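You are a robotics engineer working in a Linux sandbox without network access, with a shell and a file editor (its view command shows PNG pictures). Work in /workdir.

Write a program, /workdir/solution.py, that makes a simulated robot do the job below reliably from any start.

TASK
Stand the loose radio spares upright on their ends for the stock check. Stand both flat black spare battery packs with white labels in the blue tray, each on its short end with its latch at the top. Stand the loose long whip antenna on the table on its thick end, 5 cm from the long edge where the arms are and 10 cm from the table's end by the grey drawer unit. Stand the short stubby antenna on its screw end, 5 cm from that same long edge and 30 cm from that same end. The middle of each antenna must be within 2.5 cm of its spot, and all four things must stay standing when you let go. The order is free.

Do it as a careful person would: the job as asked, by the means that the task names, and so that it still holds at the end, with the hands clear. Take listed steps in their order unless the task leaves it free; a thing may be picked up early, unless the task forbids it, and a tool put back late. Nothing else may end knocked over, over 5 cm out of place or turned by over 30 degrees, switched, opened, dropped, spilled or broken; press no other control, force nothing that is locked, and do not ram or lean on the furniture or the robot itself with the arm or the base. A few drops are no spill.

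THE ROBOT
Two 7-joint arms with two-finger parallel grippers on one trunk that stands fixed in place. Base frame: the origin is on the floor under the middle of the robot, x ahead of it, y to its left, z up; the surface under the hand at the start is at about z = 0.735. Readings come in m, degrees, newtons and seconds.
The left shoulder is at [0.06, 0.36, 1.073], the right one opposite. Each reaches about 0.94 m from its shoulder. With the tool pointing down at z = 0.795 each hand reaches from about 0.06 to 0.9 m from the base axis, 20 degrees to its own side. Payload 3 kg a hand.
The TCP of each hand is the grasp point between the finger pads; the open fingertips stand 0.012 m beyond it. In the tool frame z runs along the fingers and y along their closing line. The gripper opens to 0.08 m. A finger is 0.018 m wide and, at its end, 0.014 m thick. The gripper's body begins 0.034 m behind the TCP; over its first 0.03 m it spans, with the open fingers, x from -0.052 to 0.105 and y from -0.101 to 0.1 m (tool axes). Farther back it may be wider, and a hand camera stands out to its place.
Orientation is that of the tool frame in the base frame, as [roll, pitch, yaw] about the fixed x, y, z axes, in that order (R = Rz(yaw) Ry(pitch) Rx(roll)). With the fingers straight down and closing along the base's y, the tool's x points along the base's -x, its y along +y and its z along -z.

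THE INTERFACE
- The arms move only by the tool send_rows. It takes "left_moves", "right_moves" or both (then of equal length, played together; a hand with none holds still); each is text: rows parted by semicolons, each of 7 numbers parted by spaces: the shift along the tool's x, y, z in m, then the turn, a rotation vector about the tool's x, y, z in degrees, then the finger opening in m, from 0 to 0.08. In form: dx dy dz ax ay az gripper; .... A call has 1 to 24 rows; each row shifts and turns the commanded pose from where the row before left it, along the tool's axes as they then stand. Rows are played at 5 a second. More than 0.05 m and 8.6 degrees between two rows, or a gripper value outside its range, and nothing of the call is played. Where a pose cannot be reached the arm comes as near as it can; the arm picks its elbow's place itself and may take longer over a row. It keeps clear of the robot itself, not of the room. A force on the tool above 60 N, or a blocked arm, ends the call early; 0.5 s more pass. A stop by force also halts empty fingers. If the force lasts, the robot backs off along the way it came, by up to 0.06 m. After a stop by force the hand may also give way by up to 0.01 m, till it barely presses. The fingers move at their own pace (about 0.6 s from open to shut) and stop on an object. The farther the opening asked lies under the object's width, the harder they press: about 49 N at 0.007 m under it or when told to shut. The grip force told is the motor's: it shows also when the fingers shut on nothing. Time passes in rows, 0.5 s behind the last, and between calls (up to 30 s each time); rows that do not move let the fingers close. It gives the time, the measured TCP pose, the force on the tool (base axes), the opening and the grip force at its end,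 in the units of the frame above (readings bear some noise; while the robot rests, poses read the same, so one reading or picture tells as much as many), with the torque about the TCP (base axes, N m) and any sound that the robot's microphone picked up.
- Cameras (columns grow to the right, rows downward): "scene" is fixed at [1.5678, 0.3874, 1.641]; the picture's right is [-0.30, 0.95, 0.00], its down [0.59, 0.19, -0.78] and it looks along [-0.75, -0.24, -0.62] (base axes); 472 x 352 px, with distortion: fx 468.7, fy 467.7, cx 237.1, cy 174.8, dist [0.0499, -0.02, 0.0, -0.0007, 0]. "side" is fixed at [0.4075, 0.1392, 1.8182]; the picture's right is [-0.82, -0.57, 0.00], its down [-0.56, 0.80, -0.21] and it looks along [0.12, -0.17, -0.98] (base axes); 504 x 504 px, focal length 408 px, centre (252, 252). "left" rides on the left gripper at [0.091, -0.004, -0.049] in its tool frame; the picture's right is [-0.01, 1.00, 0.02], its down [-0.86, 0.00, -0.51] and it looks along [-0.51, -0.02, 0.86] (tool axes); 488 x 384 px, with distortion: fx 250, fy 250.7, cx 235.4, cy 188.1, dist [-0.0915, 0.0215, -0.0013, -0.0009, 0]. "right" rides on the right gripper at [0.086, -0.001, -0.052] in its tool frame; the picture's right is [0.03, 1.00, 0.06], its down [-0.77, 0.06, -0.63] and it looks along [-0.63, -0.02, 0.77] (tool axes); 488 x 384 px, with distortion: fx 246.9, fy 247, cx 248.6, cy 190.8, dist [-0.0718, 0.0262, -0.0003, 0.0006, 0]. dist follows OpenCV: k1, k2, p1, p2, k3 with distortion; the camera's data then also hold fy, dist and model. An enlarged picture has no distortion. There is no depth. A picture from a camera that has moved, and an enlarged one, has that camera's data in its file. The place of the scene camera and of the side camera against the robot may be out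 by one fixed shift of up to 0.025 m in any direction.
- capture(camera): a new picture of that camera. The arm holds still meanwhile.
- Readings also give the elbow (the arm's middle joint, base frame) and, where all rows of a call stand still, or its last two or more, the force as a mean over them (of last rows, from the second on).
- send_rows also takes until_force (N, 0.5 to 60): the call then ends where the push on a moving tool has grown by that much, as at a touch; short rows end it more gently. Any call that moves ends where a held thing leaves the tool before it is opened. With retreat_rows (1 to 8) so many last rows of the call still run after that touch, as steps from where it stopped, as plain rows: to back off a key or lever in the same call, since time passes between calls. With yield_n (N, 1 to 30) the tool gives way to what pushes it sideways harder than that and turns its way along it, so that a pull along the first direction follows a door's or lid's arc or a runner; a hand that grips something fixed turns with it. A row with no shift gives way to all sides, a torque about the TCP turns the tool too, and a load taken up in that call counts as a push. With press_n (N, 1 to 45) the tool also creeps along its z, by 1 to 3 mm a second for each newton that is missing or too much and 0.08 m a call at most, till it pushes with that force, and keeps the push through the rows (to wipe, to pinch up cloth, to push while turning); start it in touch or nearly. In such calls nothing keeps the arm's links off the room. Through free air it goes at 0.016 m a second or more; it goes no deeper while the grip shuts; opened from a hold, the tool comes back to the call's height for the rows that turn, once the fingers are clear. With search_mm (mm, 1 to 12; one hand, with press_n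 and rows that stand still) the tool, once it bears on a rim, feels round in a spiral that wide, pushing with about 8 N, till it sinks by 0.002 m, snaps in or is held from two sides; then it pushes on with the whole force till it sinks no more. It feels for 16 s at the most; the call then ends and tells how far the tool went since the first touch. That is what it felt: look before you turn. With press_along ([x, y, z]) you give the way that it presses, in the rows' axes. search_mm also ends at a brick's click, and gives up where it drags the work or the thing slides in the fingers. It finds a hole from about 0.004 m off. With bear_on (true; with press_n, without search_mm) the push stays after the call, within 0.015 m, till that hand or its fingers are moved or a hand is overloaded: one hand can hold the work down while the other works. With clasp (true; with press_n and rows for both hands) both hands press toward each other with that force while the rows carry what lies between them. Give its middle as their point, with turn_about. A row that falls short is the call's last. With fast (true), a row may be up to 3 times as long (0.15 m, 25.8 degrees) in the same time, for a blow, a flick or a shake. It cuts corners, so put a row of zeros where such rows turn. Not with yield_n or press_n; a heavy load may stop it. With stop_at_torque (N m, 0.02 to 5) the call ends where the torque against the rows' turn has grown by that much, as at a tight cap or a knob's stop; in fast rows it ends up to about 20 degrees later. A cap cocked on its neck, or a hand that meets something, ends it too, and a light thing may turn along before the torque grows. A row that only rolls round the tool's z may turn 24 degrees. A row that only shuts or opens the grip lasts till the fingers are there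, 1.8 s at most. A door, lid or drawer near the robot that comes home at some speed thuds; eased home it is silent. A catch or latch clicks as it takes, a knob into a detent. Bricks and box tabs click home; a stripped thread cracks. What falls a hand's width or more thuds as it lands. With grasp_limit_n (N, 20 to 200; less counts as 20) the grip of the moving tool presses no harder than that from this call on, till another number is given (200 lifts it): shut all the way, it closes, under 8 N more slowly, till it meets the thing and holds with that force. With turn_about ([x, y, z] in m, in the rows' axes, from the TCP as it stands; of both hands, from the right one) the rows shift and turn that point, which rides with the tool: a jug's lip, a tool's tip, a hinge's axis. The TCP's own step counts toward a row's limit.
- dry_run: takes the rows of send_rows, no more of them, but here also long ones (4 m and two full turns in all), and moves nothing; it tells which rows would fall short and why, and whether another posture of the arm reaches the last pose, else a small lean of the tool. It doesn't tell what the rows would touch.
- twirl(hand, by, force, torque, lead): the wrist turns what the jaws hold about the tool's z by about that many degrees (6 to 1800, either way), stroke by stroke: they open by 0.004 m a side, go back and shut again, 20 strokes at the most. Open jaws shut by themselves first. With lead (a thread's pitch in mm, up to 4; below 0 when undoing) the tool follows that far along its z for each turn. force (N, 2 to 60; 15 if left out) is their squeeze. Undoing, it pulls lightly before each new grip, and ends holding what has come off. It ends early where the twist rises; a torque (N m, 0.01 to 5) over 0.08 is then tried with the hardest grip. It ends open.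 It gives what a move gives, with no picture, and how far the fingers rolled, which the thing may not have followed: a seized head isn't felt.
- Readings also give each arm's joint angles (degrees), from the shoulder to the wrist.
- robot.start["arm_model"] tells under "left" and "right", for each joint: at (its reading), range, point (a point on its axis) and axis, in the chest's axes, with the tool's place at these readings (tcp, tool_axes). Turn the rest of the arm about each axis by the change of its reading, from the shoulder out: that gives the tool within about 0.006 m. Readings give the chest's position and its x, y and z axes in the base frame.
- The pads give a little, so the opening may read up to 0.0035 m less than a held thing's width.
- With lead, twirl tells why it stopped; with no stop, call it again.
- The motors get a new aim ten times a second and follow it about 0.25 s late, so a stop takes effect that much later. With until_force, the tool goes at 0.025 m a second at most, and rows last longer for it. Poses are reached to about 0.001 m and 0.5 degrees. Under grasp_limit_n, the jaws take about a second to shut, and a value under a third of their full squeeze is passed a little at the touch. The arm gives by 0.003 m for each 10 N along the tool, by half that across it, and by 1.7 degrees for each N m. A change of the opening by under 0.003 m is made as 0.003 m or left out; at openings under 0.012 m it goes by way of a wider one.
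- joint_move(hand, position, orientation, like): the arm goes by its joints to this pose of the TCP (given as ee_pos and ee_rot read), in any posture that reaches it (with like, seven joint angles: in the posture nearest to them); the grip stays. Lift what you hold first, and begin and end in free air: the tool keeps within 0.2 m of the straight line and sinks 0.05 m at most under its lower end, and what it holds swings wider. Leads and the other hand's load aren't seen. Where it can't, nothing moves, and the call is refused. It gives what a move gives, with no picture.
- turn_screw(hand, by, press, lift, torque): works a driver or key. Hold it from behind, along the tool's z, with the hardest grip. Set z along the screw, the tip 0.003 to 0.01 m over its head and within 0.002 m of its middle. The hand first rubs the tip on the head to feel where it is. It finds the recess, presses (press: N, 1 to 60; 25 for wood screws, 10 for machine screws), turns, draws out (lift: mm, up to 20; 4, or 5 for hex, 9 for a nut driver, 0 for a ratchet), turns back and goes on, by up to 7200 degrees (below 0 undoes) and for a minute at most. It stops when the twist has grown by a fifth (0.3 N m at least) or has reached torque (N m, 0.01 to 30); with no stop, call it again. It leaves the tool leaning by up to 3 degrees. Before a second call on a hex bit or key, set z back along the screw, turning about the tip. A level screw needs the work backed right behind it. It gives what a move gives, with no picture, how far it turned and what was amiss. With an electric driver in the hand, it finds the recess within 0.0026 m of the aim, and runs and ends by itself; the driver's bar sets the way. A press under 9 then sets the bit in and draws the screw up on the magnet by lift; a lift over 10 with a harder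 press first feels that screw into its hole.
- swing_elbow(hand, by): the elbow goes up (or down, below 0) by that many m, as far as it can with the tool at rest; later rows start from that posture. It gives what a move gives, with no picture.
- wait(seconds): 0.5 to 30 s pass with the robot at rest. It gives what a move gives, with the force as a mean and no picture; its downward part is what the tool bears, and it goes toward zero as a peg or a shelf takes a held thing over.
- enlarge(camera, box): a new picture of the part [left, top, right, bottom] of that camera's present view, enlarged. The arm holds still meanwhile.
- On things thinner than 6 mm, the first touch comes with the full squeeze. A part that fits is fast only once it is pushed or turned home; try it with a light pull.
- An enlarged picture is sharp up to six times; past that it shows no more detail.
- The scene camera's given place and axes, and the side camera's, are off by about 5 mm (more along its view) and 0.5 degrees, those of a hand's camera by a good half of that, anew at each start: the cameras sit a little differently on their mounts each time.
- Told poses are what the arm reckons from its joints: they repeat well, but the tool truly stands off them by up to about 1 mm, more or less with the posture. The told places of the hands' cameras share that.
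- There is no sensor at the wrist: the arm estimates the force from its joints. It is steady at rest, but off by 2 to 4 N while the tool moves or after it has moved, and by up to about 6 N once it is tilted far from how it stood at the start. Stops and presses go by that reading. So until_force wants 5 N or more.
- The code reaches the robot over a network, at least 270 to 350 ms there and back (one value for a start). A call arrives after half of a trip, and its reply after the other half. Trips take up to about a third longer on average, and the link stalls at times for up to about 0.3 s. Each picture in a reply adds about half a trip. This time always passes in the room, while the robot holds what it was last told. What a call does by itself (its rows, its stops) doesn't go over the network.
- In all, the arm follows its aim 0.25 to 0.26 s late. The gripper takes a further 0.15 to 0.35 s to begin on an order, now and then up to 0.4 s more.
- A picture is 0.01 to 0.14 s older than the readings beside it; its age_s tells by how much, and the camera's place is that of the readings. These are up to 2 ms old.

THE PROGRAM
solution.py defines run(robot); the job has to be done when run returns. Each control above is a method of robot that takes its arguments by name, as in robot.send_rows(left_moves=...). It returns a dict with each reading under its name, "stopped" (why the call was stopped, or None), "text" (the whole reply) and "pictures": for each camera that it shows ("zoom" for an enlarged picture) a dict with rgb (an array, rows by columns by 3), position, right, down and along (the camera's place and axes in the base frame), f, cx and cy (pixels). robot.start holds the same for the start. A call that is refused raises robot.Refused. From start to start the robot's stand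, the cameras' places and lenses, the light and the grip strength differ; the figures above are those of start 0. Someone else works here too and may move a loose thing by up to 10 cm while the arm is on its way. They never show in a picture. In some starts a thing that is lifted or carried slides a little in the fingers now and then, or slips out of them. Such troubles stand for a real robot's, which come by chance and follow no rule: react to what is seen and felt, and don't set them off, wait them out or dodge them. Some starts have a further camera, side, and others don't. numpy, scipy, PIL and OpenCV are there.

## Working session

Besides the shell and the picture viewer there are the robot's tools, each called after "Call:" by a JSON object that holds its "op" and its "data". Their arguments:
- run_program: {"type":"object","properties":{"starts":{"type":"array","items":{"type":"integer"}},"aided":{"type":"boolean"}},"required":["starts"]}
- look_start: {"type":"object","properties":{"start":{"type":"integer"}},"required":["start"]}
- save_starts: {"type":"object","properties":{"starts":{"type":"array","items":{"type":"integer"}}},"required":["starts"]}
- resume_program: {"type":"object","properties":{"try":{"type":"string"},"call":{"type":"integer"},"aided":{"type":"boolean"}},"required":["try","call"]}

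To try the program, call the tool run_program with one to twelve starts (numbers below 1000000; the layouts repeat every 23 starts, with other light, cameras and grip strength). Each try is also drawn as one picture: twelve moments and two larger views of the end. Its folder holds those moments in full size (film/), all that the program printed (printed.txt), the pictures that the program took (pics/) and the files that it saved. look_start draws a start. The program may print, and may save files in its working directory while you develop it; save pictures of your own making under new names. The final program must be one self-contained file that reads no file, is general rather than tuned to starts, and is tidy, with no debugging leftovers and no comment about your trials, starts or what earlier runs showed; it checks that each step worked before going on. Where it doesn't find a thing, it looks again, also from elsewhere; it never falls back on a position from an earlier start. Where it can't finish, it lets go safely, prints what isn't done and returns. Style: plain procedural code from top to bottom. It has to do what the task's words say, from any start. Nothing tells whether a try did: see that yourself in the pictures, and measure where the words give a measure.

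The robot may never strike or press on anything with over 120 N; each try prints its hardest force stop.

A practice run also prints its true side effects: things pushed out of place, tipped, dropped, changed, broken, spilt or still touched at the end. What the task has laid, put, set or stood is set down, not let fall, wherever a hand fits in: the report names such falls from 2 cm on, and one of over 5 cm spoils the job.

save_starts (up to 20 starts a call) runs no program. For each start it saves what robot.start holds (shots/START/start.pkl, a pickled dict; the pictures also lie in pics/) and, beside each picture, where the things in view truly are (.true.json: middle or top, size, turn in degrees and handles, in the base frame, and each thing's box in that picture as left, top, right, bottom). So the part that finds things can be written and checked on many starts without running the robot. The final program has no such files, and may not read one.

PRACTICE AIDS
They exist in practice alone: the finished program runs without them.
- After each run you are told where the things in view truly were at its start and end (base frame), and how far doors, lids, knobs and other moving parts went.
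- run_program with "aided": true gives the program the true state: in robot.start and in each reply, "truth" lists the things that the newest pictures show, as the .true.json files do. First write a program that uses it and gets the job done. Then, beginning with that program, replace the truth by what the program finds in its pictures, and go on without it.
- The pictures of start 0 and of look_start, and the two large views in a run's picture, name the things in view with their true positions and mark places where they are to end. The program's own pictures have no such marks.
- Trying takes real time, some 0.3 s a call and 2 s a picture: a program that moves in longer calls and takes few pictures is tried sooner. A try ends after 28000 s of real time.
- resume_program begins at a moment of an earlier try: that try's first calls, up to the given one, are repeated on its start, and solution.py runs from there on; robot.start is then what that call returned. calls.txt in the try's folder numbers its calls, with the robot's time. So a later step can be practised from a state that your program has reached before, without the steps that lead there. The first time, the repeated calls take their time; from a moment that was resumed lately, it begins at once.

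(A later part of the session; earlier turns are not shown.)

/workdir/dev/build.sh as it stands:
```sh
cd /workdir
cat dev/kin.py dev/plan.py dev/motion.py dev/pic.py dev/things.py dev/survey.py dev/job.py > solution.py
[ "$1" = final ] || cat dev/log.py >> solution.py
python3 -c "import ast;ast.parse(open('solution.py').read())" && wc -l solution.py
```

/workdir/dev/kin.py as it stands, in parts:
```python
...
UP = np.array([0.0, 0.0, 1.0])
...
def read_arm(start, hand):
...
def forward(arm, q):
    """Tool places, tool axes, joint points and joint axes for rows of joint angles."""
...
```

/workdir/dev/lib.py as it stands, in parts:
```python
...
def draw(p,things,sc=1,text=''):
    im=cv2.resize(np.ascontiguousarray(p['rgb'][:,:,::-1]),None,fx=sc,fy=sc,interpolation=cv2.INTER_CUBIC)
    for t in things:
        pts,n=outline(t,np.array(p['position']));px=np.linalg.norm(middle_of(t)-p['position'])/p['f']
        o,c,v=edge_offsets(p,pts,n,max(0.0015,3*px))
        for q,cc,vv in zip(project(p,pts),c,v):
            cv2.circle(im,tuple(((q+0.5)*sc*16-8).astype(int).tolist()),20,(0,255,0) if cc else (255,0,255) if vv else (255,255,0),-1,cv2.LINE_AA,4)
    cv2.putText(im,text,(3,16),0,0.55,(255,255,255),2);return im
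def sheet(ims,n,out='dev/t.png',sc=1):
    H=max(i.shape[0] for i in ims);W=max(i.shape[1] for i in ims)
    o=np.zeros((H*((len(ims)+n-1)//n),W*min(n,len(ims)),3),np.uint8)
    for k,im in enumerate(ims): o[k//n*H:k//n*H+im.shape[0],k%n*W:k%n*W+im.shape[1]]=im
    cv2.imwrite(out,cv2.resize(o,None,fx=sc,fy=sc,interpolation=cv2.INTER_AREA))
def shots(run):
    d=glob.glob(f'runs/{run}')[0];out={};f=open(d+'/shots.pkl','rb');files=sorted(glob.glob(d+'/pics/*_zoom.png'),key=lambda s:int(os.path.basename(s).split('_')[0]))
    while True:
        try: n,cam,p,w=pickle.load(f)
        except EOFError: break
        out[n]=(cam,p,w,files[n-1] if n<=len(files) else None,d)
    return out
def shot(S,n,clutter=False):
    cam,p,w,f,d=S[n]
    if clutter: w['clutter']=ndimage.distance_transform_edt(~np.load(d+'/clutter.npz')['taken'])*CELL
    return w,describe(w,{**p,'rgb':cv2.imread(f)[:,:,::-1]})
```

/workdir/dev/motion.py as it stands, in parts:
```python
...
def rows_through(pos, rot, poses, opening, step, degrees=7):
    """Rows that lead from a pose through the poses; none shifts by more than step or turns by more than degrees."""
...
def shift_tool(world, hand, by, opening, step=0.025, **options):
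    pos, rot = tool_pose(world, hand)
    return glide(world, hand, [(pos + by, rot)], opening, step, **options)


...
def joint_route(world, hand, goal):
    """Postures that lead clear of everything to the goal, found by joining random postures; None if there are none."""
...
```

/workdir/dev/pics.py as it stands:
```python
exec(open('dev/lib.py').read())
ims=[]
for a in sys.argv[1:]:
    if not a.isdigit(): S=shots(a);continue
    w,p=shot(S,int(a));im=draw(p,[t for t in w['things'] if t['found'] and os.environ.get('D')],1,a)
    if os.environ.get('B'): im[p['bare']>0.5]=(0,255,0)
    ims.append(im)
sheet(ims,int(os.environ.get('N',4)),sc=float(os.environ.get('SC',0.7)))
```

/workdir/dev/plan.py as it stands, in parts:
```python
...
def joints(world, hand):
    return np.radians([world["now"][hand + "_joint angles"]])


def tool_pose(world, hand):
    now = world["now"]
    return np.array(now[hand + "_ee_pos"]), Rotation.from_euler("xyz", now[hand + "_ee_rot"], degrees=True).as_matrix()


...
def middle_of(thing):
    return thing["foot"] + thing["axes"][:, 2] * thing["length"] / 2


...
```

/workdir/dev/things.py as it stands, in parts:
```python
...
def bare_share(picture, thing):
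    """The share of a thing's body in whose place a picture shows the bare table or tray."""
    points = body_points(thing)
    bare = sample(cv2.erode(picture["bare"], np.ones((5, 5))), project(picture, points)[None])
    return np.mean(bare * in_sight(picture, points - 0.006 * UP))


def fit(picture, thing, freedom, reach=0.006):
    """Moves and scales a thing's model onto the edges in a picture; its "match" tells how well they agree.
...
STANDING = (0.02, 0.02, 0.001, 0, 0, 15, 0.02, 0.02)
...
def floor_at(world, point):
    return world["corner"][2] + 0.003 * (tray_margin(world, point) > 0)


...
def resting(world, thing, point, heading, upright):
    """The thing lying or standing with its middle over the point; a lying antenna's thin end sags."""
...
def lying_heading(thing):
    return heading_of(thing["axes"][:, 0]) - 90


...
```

View /workdir/dev/t.png

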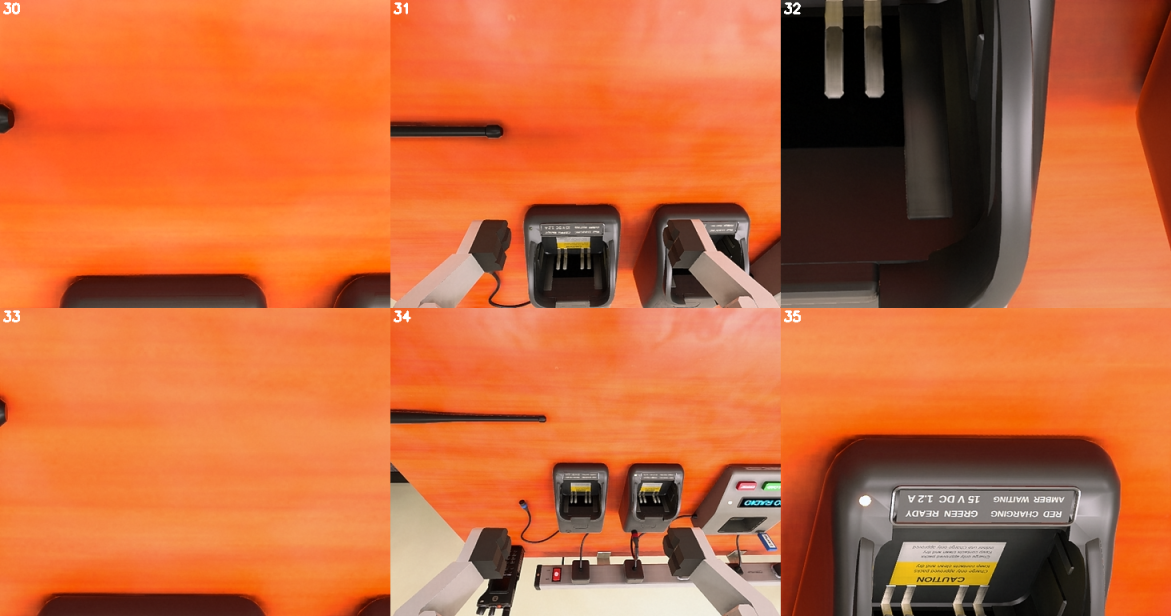

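View /workdir/runs/020_start19/film.png

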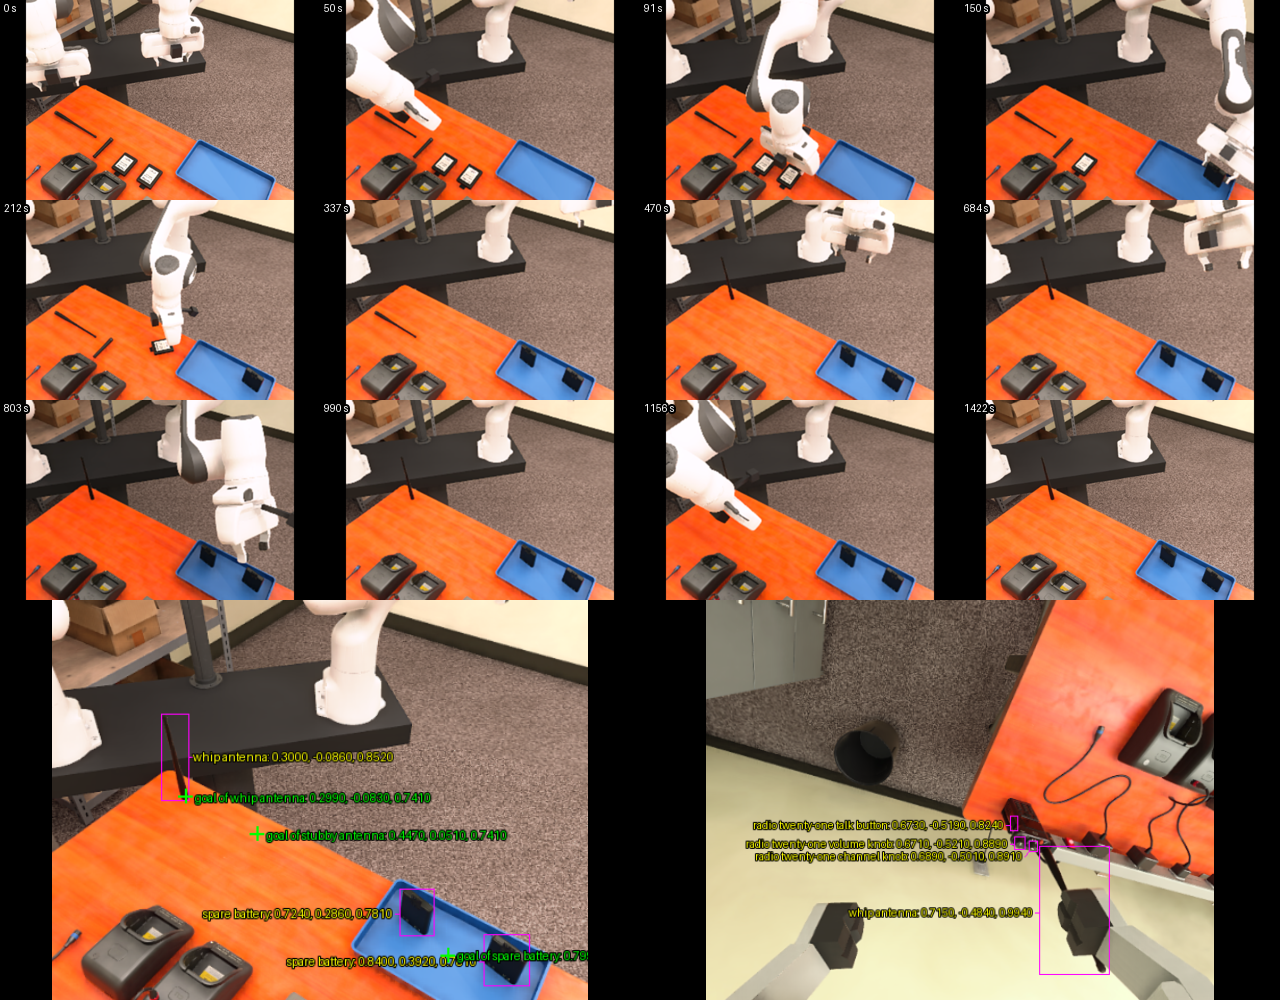

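```bash
cd /workdir && cat > /tmp/q.py <<'EOF'
exec(open('dev/lib.py').read())
S=shots('020_start19')
for n in (29,30):
    print(n, S[n][3]['now']['left_joint angles'] if isinstance(S,dict) else [s for s in S if s[0]==n][0][3]['now']['left_joint angles'])
EOF
sed -n 1,40p dev/lib.py; python3 /tmp/q.py; sed -n '88,112p' runs/020_start19/log.txt | cut -c1-170
```

```text
import sys,pickle,json,glob,time,types,os
for f in ('kin','plan','motion','pic','things','survey','job','fake'):
    if os.path.exists(f'dev/{f}.py'): exec(compile(open(f'dev/{f}.py').read(),f'dev/{f}.py','exec'))
np.set_printoptions(suppress=True,precision=3,linewidth=220)
def load(i):
    st=pickle.load(open(f'shots/{i}/start.pkl','rb'))
    truth=sum([json.load(open(f))['things'] for f in glob.glob(f'shots/{i}/pics/*.true.json')],[])
    w=fake_world(st,truth);w['robot']=types.SimpleNamespace(start=st)
    for t in w['things']: t.update(face=1,found=True)
    w.update(random=np.random.default_rng(0),failed={h:[] for h in HANDS})
    return w
def undist(p):
    if 'dist' not in p or not np.any(p['dist']): return p
    K=np.array([[p['f'],0,p['cx']],[0,p.get('fy',p['f']),p['cy']],[0,0,1]])
    return {**p,'rgb':cv2.undistort(p['rgb'],K,np.array(p['dist'])),'dist':np.zeros(5)}
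def draw(p,things,sc=1,text=''):
    im=cv2.resize(np.ascontiguousarray(p['rgb'][:,:,::-1]),None,fx=sc,fy=sc,interpolation=cv2.INTER_CUBIC)
    for t in things:
        pts,n=outline(t,np.array(p['position']));px=np.linalg.norm(middle_of(t)-p['position'])/p['f']
        o,c,v=edge_offsets(p,pts,n,max(0.0015,3*px))
        for q,cc,vv in zip(project(p,pts),c,v):
            cv2.circle(im,tuple(((q+0.5)*sc*16-8).astype(int).tolist()),20,(0,255,0) if cc else (255,0,255) if vv else (255,255,0),-1,cv2.LINE_AA,4)
    cv2.putText(im,text,(3,16),0,0.55,(255,255,255),2);return im
def sheet(ims,n,out='dev/t.png',sc=1):
    H=max(i.shape[0] for i in ims);W=max(i.shape[1] for i in ims)
    o=np.zeros((H*((len(ims)+n-1)//n),W*min(n,len(ims)),3),np.uint8)
    for k,im in enumerate(ims): o[k//n*H:k//n*H+im.shape[0],k%n*W:k%n*W+im.shape[1]]=im
    cv2.imwrite(out,cv2.resize(o,None,fx=sc,fy=sc,interpolation=cv2.INTER_AREA))
def shots(run):
    d=glob.glob(f'runs/{run}')[0];out={};f=open(d+'/shots.pkl','rb');files=sorted(glob.glob(d+'/pics/*_zoom.png'),key=lambda s:int(os.path.basename(s).split('_')[0]))
    while True:
        try: n,cam,p,w=pickle.load(f)
        except EOFError: break
        out[n]=(cam,p,w,files[n-1] if n<=len(files) else None,d)
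    return out
def shot(S,n,clutter=False):
    cam,p,w,f,d=S[n]
    if clutter: w['clutter']=ndimage.distance_transform_edt(~np.load(d+'/clutter.npz')['taken'])*CELL
    return w,describe(w,{**p,'rgb':cv2.imread(f)[:,:,::-1]})
 213.8 =make -> None
 213.8 =plan_move (battery [0.499 0.099 0.007] h132 t90.0 f1 m0.85 ) -> <left (0.78, 35, 1) sw30 up1 c1.5 to[0.666 0.065 0.003]>
 213.8 make (battery [0.499 0.099 0.007] h132 t90.0 f1 m0.85 ) <left (0.78, 35, 1) sw30 up1 c1.5 to[0.666 0.065 0.003]>
 219.9   .pic 23 left x2.0
 219.9   =look_for left (battery [0.499 0.1   0.007] h132 t90.0 f1 m0.89 ) -> True
 219.9   =approach (battery [0.499 0.1   0.007] h132 t90.0 f1 m0.89 ) <left (0.78, 35, 1) sw30 up1 c1.5 to[0.666 0.065 0.003]> -> <left (0.78, 35, 1) sw30 up1 c0.0 to[0.6
 219.9   grasp (battery [0.499 0.1   0.007] h132 t90.0 f1 m0.89 ) <left (0.78, 35, 1) sw30 up1 c0.0 to[0.666 0.065 0.003]>
 224.8     .pic 24 left x1.0
 224.8     =still_there left (battery [0.499 0.1   0.007] h132 t90.0 f1 m0.89 ) -> True
 231.0     .stop left [0.485 0.115 0.015] [-0.1, 0.4, 0.8] w 0.0799 6  row 10 (left hand): touch; the commanded pose now lies on the row's line, as far along as the tool 
 232.1     .pic 25 left x1.0
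 232.1     =still_there left (battery [0.499 0.1   0.007] h132 t90.0 f1 m0.89 ) -> True
 234.9   =grasp -> True
 234.9   .pic 26 left x1.4
 242.5   stand_plumb (battery [0.498 0.1   0.007] h133 t90.0 f1 m0.88 ) <left (0.78, 35, 1) sw30 up1 c0.0 to[0.666 0.065 0.003]> (held grip[0.001 0.008 0.059] lean35.1 ya
 242.5     .pic 27 left x1.4
 242.5     =seen_in_hand left (held grip[0.001 0.008 0.059] lean35.1 yaw-0.5) -> (held grip[0.001 0.009 0.058] lean35.1 yaw-0.6)
 251.1     .stop left [0.668 0.057 0.062] [2.2, 1.7, -2.3] w 0.0592 6  row 11 (left hand): touch; the commanded pose now lies on the row's line, as far along as the tool 
 253.1     .stop left [0.668 0.057 0.062] [2.4, 1.5, -2.1] w 0.0592 6  row 6 (left hand): touch; the commanded pose now lies on the row's line, as far along as the tool g
 253.1     =touch_down left 0.0176 0 -> True
 253.1     .pic 28 left x1.4
 253.1     =seen_in_hand left (held grip[0.001 0.009 0.058] lean35.1 yaw-0.6) -> None
 253.1   =stand_plumb -> (held grip[0.001 0.009 0.058] lean35.1 yaw-0.6)
 253.1   let_go left (battery [0.498 0.1   0.007] h133 t90.0 f1 m0.88 ) (held grip[0.001 0.009 0.058] lean35.1 yaw-0.6)
 262.4     .pic 29 left x1.8Traceback (most recent call last):
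  File "/tmp/q.py", line 4, in <module>
    print(n, S[n][3]['now']['left_joint angles'] if isinstance(S,dict) else [s for s in S if s[0]==n][0][3]['now']['left_joint angles'])
             ~~~~~~~^^^^^^^
TypeError: string indices must be integers, not 'str'
```

```bash
cd /workdir && cat > solution.py <<'EOF'
def run(robot):
    print(robot.start['t'], robot.start['left_ee_pos'], robot.start['left_ee_rot'], robot.start['text'][-200:])
    for k in range(6):
        r = robot.capture(camera='scene')
        t = r.get('truth'); t = t['things'] if isinstance(t, dict) else t
        print(r.get('t'), [x.get('middle') for x in t if 'stubby' in str(x)])
EOF
cat > /tmp/q.py <<'EOF'
exec(open('dev/lib.py').read())
S=shots('020_start19')
w,p=shot(S,29,True); w2,_=shot(S,30)
route=joint_route(w,'left',joints(w2,'left')[0])
q=joints(w,'left')[0]; print(np.degrees(q))
for via in route:
    print(np.degrees(via))
    pos=forward(w['arms']['left'],np.linspace(q,via,7))[0]
    print((pos-w['corner'])@w['table_axes']); q=via
print((np.array([0.265,0.13,0.741])-w['corner'])@w['table_axes'])
EOF
python3 /tmp/q.py
```

```text
[-71.8  66.7  67.9 122.4 -13.4  14.9 -75. ]
[-77.582  58.98   78.005 123.795  -9.923  21.189 -69.213]
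[[0.677 0.009 0.146]
 [0.679 0.009 0.164]
 [0.68  0.009 0.181]
 [0.68  0.009 0.198]
 [0.68  0.009 0.215]
 [0.679 0.009 0.231]
 [0.677 0.009 0.246]]
[ 11.   44.3  31.4  99.1 -30.8  46.2   9. ]
[[0.677 0.009 0.246]
 [0.613 0.069 0.191]
 [0.549 0.112 0.144]
 [0.487 0.144 0.107]
 [0.431 0.169 0.083]
 [0.379 0.192 0.075]
 [0.326 0.217 0.082]]
[ 0.222 -0.129  0.   ]
```

Call:
{"op": "resume_program", "data": {"try": "020_start19", "call": 138, "aided": true}}

```text
start 19: the program ran to its end; ended at 274 s after 6 calls; force stops 0; side effects: none; picture: runs/021_start19/film.png
truly, at the start (base frame, m): whip antenna middle [0.437, -0.159, 0.747], turned -48.0 degrees; long table front strip top [0.778, 0.238, 0.741], turned -138.0 degrees; stubby antenna middle [0.579, -0.064, 0.748], turned -138.0 degrees; spare battery middle [0.733, 0.079, 0.748], turned -138.0 degrees; spares tray floor top [0.799, 0.318, 0.744], turned -48.0 degrees; spare battery middle [0.666, 0.004, 0.748], turned -138.0 degrees; desk charger middle [0.666, -0.174, 0.773], turned -138.0 degrees; charger lead plug middle [0.606, -0.283, 0.746], turned -127.0 degrees; charger lead plug middle [0.782, -0.143, 0.81], turned -138.0 degrees; spare battery three latch middle [0.694, -0.027, 0.743], turned to -0.0 degrees (shut 0.0, open 25.0); desk charger middle [0.762, -0.086, 0.773], turned -138.0 degrees; charger lead middle [0.729, -0.333, 0.749]; whip antenna middle [0.715, -0.484, 0.994], turned -138.0 degrees; radio twenty-one channel knob middle [0.689, -0.501, 0.891], turned to 0.0 degrees (shut 0.0, open 200.0); spare battery one latch middle [0.762, 0.048, 0.743], turned to -0.0 degrees (shut 0.0, open 25.0); charger lead middle [0.859, -0.181, 0.781]
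truly, at the end (base frame, m): whip antenna middle [0.437, -0.159, 0.747], turned -48.0 degrees; long table front strip top [0.778, 0.238, 0.741], turned -138.0 degrees; stubby antenna middle [0.579, -0.064, 0.748], turned -138.0 degrees; spare battery middle [0.84, 0.392, 0.781], turned -149.0 degrees; spares tray floor top [0.799, 0.318, 0.744], turned -48.0 degrees; spare battery middle [0.724, 0.286, 0.781], turned -150.0 degrees; spare battery three latch middle [0.726, 0.282, 0.823], turned to -0.0 degrees (shut 0.0, open 25.0); erase key middle [0.838, 0.059, 0.773], slid to -0.0 (shut 0.0, open 0.002); load key middle [0.872, 0.09, 0.773], slid to -0.0 (shut 0.0, open 0.002); desk charger middle [0.762, -0.086, 0.773], turned -138.0 degrees; read key middle [0.906, 0.121, 0.773], slid to -0.0 (shut 0.0, open 0.002); spares tray middle [0.799, 0.318, 0.753], turned -48.0 degrees; charger lead plug middle [0.782, -0.143, 0.81], turned -138.0 degrees; programming dock middle [0.917, 0.04, 0.764], turned -138.0 degrees; desk charger middle [0.666, -0.174, 0.773], turned -138.0 degrees; spare battery one latch middle [0.843, 0.388, 0.823], turned to -0.0 degrees (shut 0.0, open 25.0)
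truly, parts that move: spare battery three latch turns from 0 (shut) to 25 (open) degrees: -0 at the start, -0 to -0 on the way, -0 at the end; radio twenty-one channel knob turns from 0 (shut) to 200 (open) degrees: 0 at the start, 0 to 0 on the way, 0 at the end; spare battery one latch turns from 0 (shut) to 25 (open) degrees: -0 at the start, -0 to -0 on the way, -0 at the end; radio twenty-one volume knob turns from 0 (shut) to 240 (open) degrees: 0 at the start, 0 to 0 on the way, 0 at the end; radio twenty-one talk button slides from 0 (shut) to 2 (open) mm: -0 at the start, -0 to -0 on the way, -0 at the end; erase key slides from 0 (shut) to 2 (open) mm: -0 at the start, -0 to -0 on the way, -0 at the end; load key slides from 0 (shut) to 2 (open) mm: -0 at the start, -0 to -0 on the way, -0 at the end; read key slides from 0 (shut) to 2 (open) mm: -0 at the start, -0 to -0 on the way, -0 at the end
270.2 [0.6436, 0.1071, 0.8449] [-159.6, 20.6, 128.8] , -30.0, -10.4, 129.8, -5.3, 79.7, 4.8]
right_elbow: [-0.0288, -0.3562, 1.3872]
chest position: [-0.0002, -0.0001, 1.0731]
chest axes: [[1.0, -0.0002, 0.0], [0.0002, 1.0, -0.0001], [0.0, 0.0001, 1.0]]
None [None]
None [None]
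None [None]
None [None]
None [None]
None [None]
```

```bash
cd /workdir && cat > solution.py <<'EOF'
def run(robot):
    print(robot.start['t'], robot.start['left_ee_pos'], robot.start['left_ee_rot'], robot.start['left_joint angles'], robot.start['text'][:300])
    r = robot.start
    for k in range(6):
        t = r.get('truth') or []; t = t['things'] if isinstance(t, dict) else t
        print([str(x)[:200] for x in t if 'stubby' in str(x)])
        r = robot.capture(camera='scene')
    print(robot.wait(seconds=1)['text'][:200])
EOF
```

```text
(no output)
```

Call:
{"op": "resume_program", "data": {"try": "020_start19", "call": 139, "aided": true}}

```text
start 19: the program ran to its end; ended at 278 s after 7 calls; force stops 0; side effects: radio antenna on the floor; picture: runs/022_start19/film.png
truly, at the start (base frame, m): whip antenna middle [0.437, -0.159, 0.747], turned -48.0 degrees; long table front strip top [0.778, 0.238, 0.741], turned -138.0 degrees; stubby antenna middle [0.579, -0.064, 0.748], turned -138.0 degrees; spare battery middle [0.733, 0.079, 0.748], turned -138.0 degrees; spares tray floor top [0.799, 0.318, 0.744], turned -48.0 degrees; spare battery middle [0.666, 0.004, 0.748], turned -138.0 degrees; desk charger middle [0.666, -0.174, 0.773], turned -138.0 degrees; charger lead plug middle [0.606, -0.283, 0.746], turned -127.0 degrees; charger lead plug middle [0.782, -0.143, 0.81], turned -138.0 degrees; spare battery three latch middle [0.694, -0.027, 0.743], turned to -0.0 degrees (shut 0.0, open 25.0); desk charger middle [0.762, -0.086, 0.773], turned -138.0 degrees; charger lead middle [0.729, -0.333, 0.749]; whip antenna middle [0.715, -0.484, 0.994], turned -138.0 degrees; radio twenty-one channel knob middle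 [0.689, -0.501, 0.891], turned to 0.0 degrees (shut 0.0, open 200.0); spare battery one latch middle [0.762, 0.048, 0.743], turned to -0.0 degrees (shut 0.0, open 25.0); charger lead middle [0.859, -0.181, 0.781]
truly, at the end (base frame, m): whip antenna middle [0.437, -0.159, 0.747], turned -48.0 degrees; long table front strip top [0.778, 0.238, 0.741], turned -138.0 degrees; stubby antenna middle [0.27, 0.078, 0.032], turned 44.0 degrees; spare battery middle [0.84, 0.392, 0.781], turned -149.0 degrees; spares tray floor top [0.799, 0.318, 0.744], turned -48.0 degrees; spare battery middle [0.724, 0.286, 0.781], turned -150.0 degrees; desk charger middle [0.666, -0.174, 0.773], turned -138.0 degrees; desk charger middle [0.762, -0.086, 0.773], turned -138.0 degrees; charger lead plug middle [0.782, -0.143, 0.81], turned -138.0 degrees; charger lead plug middle [0.606, -0.283, 0.746], turned -127.0 degrees; erase key middle [0.838, 0.059, 0.773], slid to -0.0 (shut 0.0, open 0.002); charger lead middle [0.859, -0.181, 0.781]; charger lead middle [0.729, -0.333, 0.749]; load key middle [0.872, 0.09, 0.773], slid to -0.0 (shut 0.0, open 0.002); programming dock middle [0.917, 0.04, 0.764], turned -138.0 degrees; spare battery three latch middle [0.726, 0.282, 0.823], turned to -0.0 degrees (shut 0.0, open 25.0)
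truly, parts that move: spare battery three latch turns from 0 (shut) to 25 (open) degrees: -0 at the start, -0 to -0 on the way, -0 at the end; radio twenty-one channel knob turns from 0 (shut) to 200 (open) degrees: 0 at the start, 0 to 0 on the way, 0 at the end; spare battery one latch turns from 0 (shut) to 25 (open) degrees: -0 at the start, -0 to -0 on the way, -0 at the end; erase key slides from 0 (shut) to 2 (open) mm: -0 at the start, -0 to -0 on the way, -0 at the end; load key slides from 0 (shut) to 2 (open) mm: -0 at the start, -0 to -0 on the way, -0 at the end; read key slides from 0 (shut) to 2 (open) mm: -0 at the start, -0 to -0 on the way, -0 at the end
272.6 [0.5739, -0.0568, 0.8228] [-180.0, -1.2, 131.7] [11.2, 44.6, 31.5, 98.5, -30.5, 46.9, 8.8] t: 272.6
left_ee_pos: [0.5739, -0.0568, 0.8228]
left_ee_rot: [-180.0, -1.2, 131.7]
left_force: [0.6, 1.1, -0.3]
left_moment: [0.0, 0.14, 0.02]
left_width: 0.0799
left_grasp_force: 0.1
left_joint angles: [11.2, 44.6, 31.5, 98.5, -30.5, 46.9, 8.8]
left_elbow: [0.3189, 0.265, 1.249]
right_ee_pos: [0.41
["{'name': 'stubby antenna', 'centre': [0.557, -0.012, 0.748], 'size': [0.016, 0.016, 0.097], 'yaw': 31.0, 'tilt': 91, 'foot_top_z': [0.736, 0.761]}"]
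["{'name': 'stubby antenna', 'centre': [0.415, 0.079, 0.748], 'size': [0.016, 0.016, 0.097], 'yaw': -162.0, 'tilt': 87, 'foot_top_z': [0.735, 0.761]}"]
["{'name': 'stubby antenna', 'centre': [0.365, 0.086, 0.572], 'size': [0.016, 0.016, 0.097], 'yaw': -130.0, 'tilt': 47, 'foot_top_z': [0.53, 0.614]}"]
["{'name': 'stubby antenna', 'centre': [0.27, 0.078, 0.032], 'size': [0.016, 0.016, 0.097], 'yaw': 44.0, 'tilt': 118, 'foot_top_z': [0.0, 0.065]}"]
["{'name': 'stubby antenna', 'centre': [0.27, 0.078, 0.032], 'size': [0.016, 0.016, 0.097], 'yaw': 44.0, 'tilt': 118, 'foot_top_z': [0.0, 0.065]}"]
["{'name': 'stubby antenna', 'centre': [0.27, 0.078, 0.032], 'size': [0.016, 0.016, 0.097], 'yaw': 44.0, 'tilt': 118, 'foot_top_z': [0.0, 0.065]}"]
t: 277.9
left_ee_pos: [0.574, -0.0563, 0.8227]
left_ee_rot: [-179.9, -1.1, 131.7]
left_force: [1.3, 1.3, -0.6]
left_mean force: [1.19, 1.35, -0.8]
left_moment: [-0.03, 0.22, -0.01]
left_width: 0.0799
```

```bash
cd /workdir && cat dev/kin.py dev/plan.py dev/motion.py > solution.py && cat >> solution.py <<'EOF'
def run(robot):
    w = {'robot': robot, 'now': robot.start}
    goal = (np.array([0.5739, -0.0568, 0.8228]), Rotation.from_euler('xyz', [-180.0, -1.2, 131.7], degrees=True).as_matrix())
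    rows = rows_through(*tool_pose(w, 'left'), [goal], 0.08, 0.025)
    for row in rows + ['0 0 0 0 0 0 0.08'] * 2:
        r = robot.send_rows(left_moves=row)
        t = robot.capture(camera='scene').get('truth') or []
        print(r['t'], r['left_ee_pos'], [(x['centre'], x['yaw']) for x in t if 'stubby' in str(x)])
EOF
```

```text
(no output)
```

Call:
{"op": "resume_program", "data": {"try": "020_start19", "call": 138, "aided": true}}

```text
start 19: the program ran to its end; ended at 288 s after 20 calls; force stops 0; side effects: none; picture: runs/023_start19/film.png
truly, at the start (base frame, m): whip antenna middle [0.437, -0.159, 0.747], turned -48.0 degrees; long table front strip top [0.778, 0.238, 0.741], turned -138.0 degrees; stubby antenna middle [0.579, -0.064, 0.748], turned -138.0 degrees; spare battery middle [0.733, 0.079, 0.748], turned -138.0 degrees; spares tray floor top [0.799, 0.318, 0.744], turned -48.0 degrees; spare battery middle [0.666, 0.004, 0.748], turned -138.0 degrees; desk charger middle [0.666, -0.174, 0.773], turned -138.0 degrees; charger lead plug middle [0.606, -0.283, 0.746], turned -127.0 degrees; charger lead plug middle [0.782, -0.143, 0.81], turned -138.0 degrees; spare battery three latch middle [0.694, -0.027, 0.743], turned to -0.0 degrees (shut 0.0, open 25.0); desk charger middle [0.762, -0.086, 0.773], turned -138.0 degrees; charger lead middle [0.729, -0.333, 0.749]; whip antenna middle [0.715, -0.484, 0.994], turned -138.0 degrees; radio twenty-one channel knob middle [0.689, -0.501, 0.891], turned to 0.0 degrees (shut 0.0, open 200.0); spare battery one latch middle [0.762, 0.048, 0.743], turned to -0.0 degrees (shut 0.0, open 25.0); charger lead middle [0.859, -0.181, 0.781]
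truly, at the end (base frame, m): whip antenna middle [0.437, -0.159, 0.747], turned -48.0 degrees; long table front strip top [0.778, 0.238, 0.741], turned -138.0 degrees; stubby antenna middle [0.579, -0.064, 0.748], turned -138.0 degrees; spare battery middle [0.84, 0.392, 0.781], turned -149.0 degrees; spares tray floor top [0.799, 0.318, 0.744], turned -48.0 degrees; spare battery middle [0.724, 0.286, 0.781], turned -150.0 degrees; desk charger middle [0.666, -0.174, 0.773], turned -138.0 degrees; desk charger middle [0.762, -0.086, 0.773], turned -138.0 degrees; charger lead plug middle [0.782, -0.143, 0.81], turned -138.0 degrees; charger lead plug middle [0.606, -0.283, 0.746], turned -127.0 degrees; erase key middle [0.838, 0.059, 0.773], slid to -0.0 (shut 0.0, open 0.002); charger lead middle [0.859, -0.181, 0.781]; charger lead middle [0.729, -0.333, 0.749]; load key middle [0.872, 0.09, 0.773], slid to -0.0 (shut 0.0, open 0.002); programming dock middle [0.917, 0.04, 0.764], turned -138.0 degrees; spare battery three latch middle [0.726, 0.282, 0.823], turned to -0.0 degrees (shut 0.0, open 25.0)
truly, parts that move: spare battery three latch turns from 0 (shut) to 25 (open) degrees: -0 at the start, -0 to -0 on the way, -0 at the end; radio twenty-one channel knob turns from 0 (shut) to 200 (open) degrees: 0 at the start, 0 to 0 on the way, 0 at the end; spare battery one latch turns from 0 (shut) to 25 (open) degrees: -0 at the start, -0 to -0 on the way, -0 at the end; erase key slides from 0 (shut) to 2 (open) mm: -0 at the start, -0 to -0 on the way, -0 at the end; load key slides from 0 (shut) to 2 (open) mm: -0 at the start, -0 to -0 on the way, -0 at the end; read key slides from 0 (shut) to 2 (open) mm: -0 at the start, -0 to -0 on the way, -0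 at the end
271.4 [0.6363, 0.0877, 0.8422] [([0.579, -0.064, 0.748], -138.0)]
273.2 [0.626, 0.0661, 0.8396] [([0.579, -0.064, 0.748], -138.0)]
274.9 [0.6182, 0.0474, 0.836] [([0.579, -0.064, 0.748], -138.0)]
276.8 [0.6089, 0.0249, 0.8338] [([0.579, -0.064, 0.748], -138.0)]
278.6 [0.6007, 0.005, 0.8313] [([0.579, -0.064, 0.748], -138.0)]
280.3 [0.5917, -0.0158, 0.8285] [([0.579, -0.064, 0.748], -138.0)]
282.1 [0.5842, -0.0346, 0.8249] [([0.579, -0.064, 0.748], -138.0)]
284.0 [0.5738, -0.0569, 0.8232] [([0.579, -0.064, 0.748], -138.0)]
285.6 [0.5739, -0.0557, 0.8229] [([0.579, -0.064, 0.748], -138.0)]
287.2 [0.5739, -0.0558, 0.8229] [([0.579, -0.064, 0.748], -138.0)]
```

```bash
cd /workdir && ls runs/022_start19/film runs/023_start19/film | tr '\n' ' '; cat dev/kin.py dev/plan.py dev/motion.py > solution.py && cat >> solution.py <<'EOF'
def run(robot):
    s = robot.start
    print(s['t'], s['left_joint angles'])
    arm = read_arm(s, 'left') if 'arm_model' in s else None
    def stub():
        t = robot.capture(camera='scene').get('truth') or []
        return [(x['centre'], x['yaw']) for x in t if 'stubby' in str(x)]
    w = {'robot': robot, 'now': s}
    shift_tool(w, 'left', 0.025 * UP, 0.08)
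    r = robot.joint_move(hand='left', position=[0.5739, -0.0568, 0.8228 + 0.025], orientation=[-180.0, -1.2, 131.7], like=[11., 44.3, 31.4, 99.1, -30.8, 46.2, 9.])
    print(r['t'], r['left_ee_pos'], stub(), stub())
    r = robot.joint_move(hand='left', position=s['left_ee_pos'], orientation=s['left_ee_rot'], like=s['left_joint angles'])
    print(r['t'], r['left_ee_pos'], stub(), stub())
    r = robot.joint_move(hand='left', position=[0.5739, -0.0568, 0.8228], orientation=[-180.0, -1.2, 131.7], like=[11., 44.3, 31.4, 99.1, -30.8, 46.2, 9.])
    print(r['t'], r['left_ee_pos'], stub(), stub())
EOF
```

```text
runs/022_start19/film: 00_268s.png 01_273s.png 02_273s.png 03_274s.png 04_274s.png 05_274s.png 06_275s.png 07_275s.png 08_275s.png 09_276s.png 10_276s.png 11_278s.png  runs/023_start19/film: 00_268s.png 01_272s.png 02_274s.png 03_275s.png 04_277s.png 05_279s.png 06_281s.png 07_283s.png 08_284s.png 09_286s.png 10_288s.png 11_288s.png 
```

Call:
{"op": "resume_program", "data": {"try": "020_start19", "call": 138, "aided": true}}

```text
start 19: the program ran to its end; ended at 282 s after 10 calls; force stops 0; side effects: none; picture: runs/024_start19/film.png
truly, at the start (base frame, m): whip antenna middle [0.437, -0.159, 0.747], turned -48.0 degrees; long table front strip top [0.778, 0.238, 0.741], turned -138.0 degrees; stubby antenna middle [0.579, -0.064, 0.748], turned -138.0 degrees; spare battery middle [0.733, 0.079, 0.748], turned -138.0 degrees; spares tray floor top [0.799, 0.318, 0.744], turned -48.0 degrees; spare battery middle [0.666, 0.004, 0.748], turned -138.0 degrees; desk charger middle [0.666, -0.174, 0.773], turned -138.0 degrees; charger lead plug middle [0.606, -0.283, 0.746], turned -127.0 degrees; charger lead plug middle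 [0.782, -0.143, 0.81], turned -138.0 degrees; spare battery three latch middle [0.694, -0.027, 0.743], turned to -0.0 degrees (shut 0.0, open 25.0); desk charger middle [0.762, -0.086, 0.773], turned -138.0 degrees; charger lead middle [0.729, -0.333, 0.749]; whip antenna middle [0.715, -0.484, 0.994], turned -138.0 degrees; radio twenty-one channel knob middle [0.689, -0.501, 0.891], turned to 0.0 degrees (shut 0.0, open 200.0); spare battery one latch middle [0.762, 0.048, 0.743], turned to -0.0 degrees (shut 0.0, open 25.0); charger lead middle [0.859, -0.181, 0.781]
truly, at the end (base frame, m): whip antenna middle [0.437, -0.159, 0.747], turned -48.0 degrees; long table front strip top [0.778, 0.238, 0.741], turned -138.0 degrees; stubby antenna middle [0.42, 0.077, 0.747], turned 16.0 degrees; spare battery middle [0.84, 0.392, 0.781], turned -149.0 degrees; spares tray floor top [0.799, 0.318, 0.744], turned -48.0 degrees; spare battery middle [0.724, 0.286, 0.781], turned -150.0 degrees; desk charger middle [0.666, -0.174, 0.773], turned -138.0 degrees; desk charger middle [0.762, -0.086, 0.773], turned -138.0 degrees; charger lead plug middle [0.782, -0.143, 0.81], turned -138.0 degrees; charger lead plug middle [0.606, -0.283, 0.746], turned -127.0 degrees; erase key middle [0.838, 0.059, 0.773], slid to -0.0 (shut 0.0, open 0.002); charger lead middle [0.859, -0.181, 0.781]; charger lead middle [0.729, -0.333, 0.749]; load key middle [0.872, 0.09, 0.773], slid to -0.0 (shut 0.0, open 0.002); programming dock middle [0.917, 0.04, 0.764], turned -138.0 degrees; spare battery three latch middle [0.726, 0.282, 0.823], turned to -0.0 degrees (shut 0.0, open 25.0)
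truly, parts that move: spare battery three latch turns from 0 (shut) to 25 (open) degrees: -0 at the start, -0 to -0 on the way, -0 at the end; radio twenty-one channel knob turns from 0 (shut) to 200 (open) degrees: 0 at the start, 0 to 0 on the way, 0 at the end; spare battery one latch turns from 0 (shut) to 25 (open) degrees: -0 at the start, -0 to -0 on the way, -0 at the end; erase key slides from 0 (shut) to 2 (open) mm: -0 at the start, -0 to -0 on the way, -0 at the end; load key slides from 0 (shut) to 2 (open) mm: -0 at the start, -0 to -0 on the way, -0 at the end; read key slides from 0 (shut) to 2 (open) mm: -0 at the start, -0 to -0 on the way, -0 at the end
270.2 [-31.9, 50.7, 53.3, 111.5, -17.9, 33.3, -31.6]
274.0 [0.5738, -0.0572, 0.8475] [([0.579, -0.064, 0.748], -138.0)] [([0.579, -0.064, 0.748], -138.0)]
277.4 [0.6434, 0.1073, 0.8451] [([0.579, -0.064, 0.748], -138.0)] [([0.579, -0.064, 0.748], -138.0)]
280.8 [0.5741, -0.0576, 0.8224] [([0.42, 0.077, 0.747], 14.0)] [([0.42, 0.077, 0.747], 16.0)]
```

```bash
cd /workdir && sh dev/build.sh && awk '$1>400' runs/020_start23/log.txt | grep 'look_for\|find' | cut -c1-110 | head -30; awk '$1>480' runs/020_start73/log.txt | grep 'look_for\|find' | cut -c1-110 | head -20;  N=4 SC=0.62 D=1 python3 dev/pics.py '020*t23' 52 53 54 55 56 57 81 84
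```

```text
1430 solution.py
 404.0     =look_for right (stubby [0.299 0.044 0.045] h70 t0.0 f1 m0.91 ) -> True
 421.7   =look_for left (whip [0.157 0.197 0.006] h0 t91.0 f1 m0.88 ) -> True
 472.5     =look_for left (whip [0.102 0.052 0.11 ] h60 t0.0 f1 m0.89 ) -> True
 484.2 find (whip [0.101 0.051 0.113] h60 t0.0 f1 m0.89 )
 487.9   =look_for left (whip [0.103 0.052 0.109] h41 t0.0 f1 m0.68 ) None -> True
 487.9 =find -> True
 487.9 find (stubby [0.3   0.049 0.042] h70 t0.0 f1 m0.91 )
 493.0   =look_for left (stubby [0.303 0.048 0.047] h70 t0.0 f1 m0.90 ) None -> True
 493.0 =find -> True
 493.0 find (battery [0.674 0.109 0.039] h11 t0.0 f1 m0.86 )
 497.0   =look_for left (battery [0.674 0.109 0.039] h11 t0.0 f1 m0.86 LOST) None -> False
 501.6   =look_for left (battery [0.674 0.109 0.039] h11 t0.0 f1 m0.86 LOST) None -> False
 512.3   =look_for right (battery [0.674 0.109 0.039] h11 t0.0 f1 m0.86 LOST) . -> False
 516.5   =look_for right (battery [0.674 0.109 0.039] h11 t0.0 f1 m0.86 LOST) . -> False
 530.5   =look_for left (battery [0.674 0.109 0.039] h11 t0.0 f1 m0.86 LOST) . -> False
 536.6   =look_for left (battery [0.674 0.109 0.039] h11 t0.0 f1 m0.86 LOST) . -> False
 541.4   =look_for left (battery [0.674 0.109 0.039] h11 t0.0 f1 m0.86 LOST) . -> False
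 547.2   =look_for left (battery [0.674 0.109 0.039] h11 t0.0 f1 m0.86 LOST) . -> False
 551.4   =look_for left (battery [0.674 0.109 0.039] h11 t0.0 f1 m0.86 LOST) . -> False
 557.8   =look_for left (battery [0.674 0.109 0.039] h11 t0.0 f1 m0.86 LOST) None -> False
 557.8 =find -> False
 557.8 find (battery [0.793 0.066 0.038] h101 t0.0 f1 m0.88 )
 563.3   =look_for left (battery [0.793 0.064 0.039] h101 t0.0 f1 m0.87 ) None -> True
 563.3 =find -> True
 603.3 find (whip [0.103 0.052 0.109] h41 t0.0 f1 m0.68 )
 608.4   =look_for left (whip [0.102 0.051 0.109] h41 t0.0 f1 m0.65 ) None -> True
 608.4 =find -> True
 608.4 find (stubby [0.303 0.048 0.047] h70 t0.0 f1 m0.90 )
 614.7   =look_for left (stubby [0.304 0.048 0.047] h70 t0.0 f1 m0.90 ) None -> True
 614.7 =find -> True
 508.7     =look_for left (whip [0.101 0.05  0.108] h61 t0.0 f1 m0.81 ) -> True
 521.6 find (whip [0.1   0.05  0.107] h61 t0.0 f1 m0.81 )
 526.8   =look_for left (whip [0.1   0.05  0.107] h61 t0.0 f1 m0.81 LOST) None -> False
 540.1   =look_for right (whip [0.1   0.05  0.107] h61 t0.0 f1 m0.81 LOST) None -> False
 545.8   =look_for right (whip [0.1   0.05  0.107] h61 t0.0 f1 m0.81 LOST) . -> False
 552.3   =look_for right (whip [0.1   0.05  0.107] h61 t0.0 f1 m0.81 LOST) . -> False
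 564.7   =look_for left (whip [0.1   0.05  0.107] h61 t0.0 f1 m0.81 LOST) . -> False
 570.7   =look_for left (whip [0.095 0.054 0.109] h39 t0.0 f1 m0.63 ) . -> True
 570.7 =find -> True
 570.7 find (stubby [0.301 0.049 0.05 ] h69 t0.0 f1 m0.85 )
 576.1   =look_for left (stubby [0.298 0.052 0.046] h69 t0.0 f1 m0.90 ) None -> True
 576.1 =find -> True
 576.1 find (battery [0.652 0.104 0.04 ] h8 t0.0 f1 m0.83 )
 579.9   =look_for left (battery [0.652 0.104 0.039] h8 t0.0 f1 m0.87 ) None -> True
 579.9 =find -> True
 579.9 find (battery [0.8   0.062 0.039] h100 t0.0 f1 m0.83 )
 583.4   =look_for left (battery [0.801 0.065 0.039] h100 t0.0 f1 m0.79 ) None -> True
 583.4 =find -> True
```

View /workdir/dev/t.png

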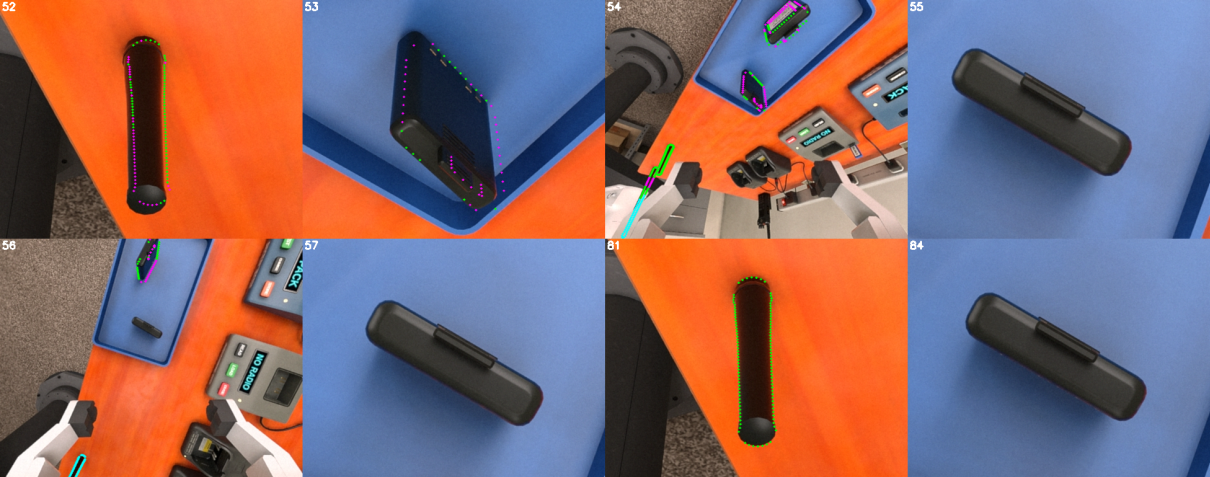

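```bash
cd /workdir && cat > /tmp/q.py <<'EOF'
exec(open('dev/lib.py').read())
ims=[]
for run,k,ns in (('020_start23',1,(53,55,70,84)),('020_start73',3,(57,59,65,66))):
    S=shots(run)
    for n in ns:
        w,p=shot(S,n); t=w['things'][k]
        b=fit(p,resting(w,t,middle_of(t),lying_heading(t),True),STANDING)
        print(run,n,S[n][0],round(b['match'],2),'bare',round(bare_share(p,b),2),'dz',round(b['foot'][2]-floor_at(w,b['foot']),4),round(b['length'],4),round(b['width'],4))
        ims.append(draw(p,[b],1,str(n)))
sheet(ims,4,sc=0.62)
EOF
python3 /tmp/q.py
```

```text
020_start23 53 left 0.37 bare 0.4 dz -0.0001 0.0728 0.0589
020_start23 55 left 0.61 bare 0.0 dz 0.0001 0.0726 0.0593
020_start23 70 left 0.46 bare 0.24 dz -0.0001 0.0725 0.0577
020_start23 84 left 0.68 bare 0.0 dz 0.0 0.0726 0.06
020_start73 57 left 0.44 bare 0.0 dz 0.0 0.218 0.0154
020_start73 59 right 0.21 bare 0.13 dz 0.0 0.218 0.0163
020_start73 65 left 0.59 bare 0.0 dz -0.0 0.2181 0.0157
020_start73 66 left 0.63 bare 0.0 dz -0.0 0.2181 0.0161
```

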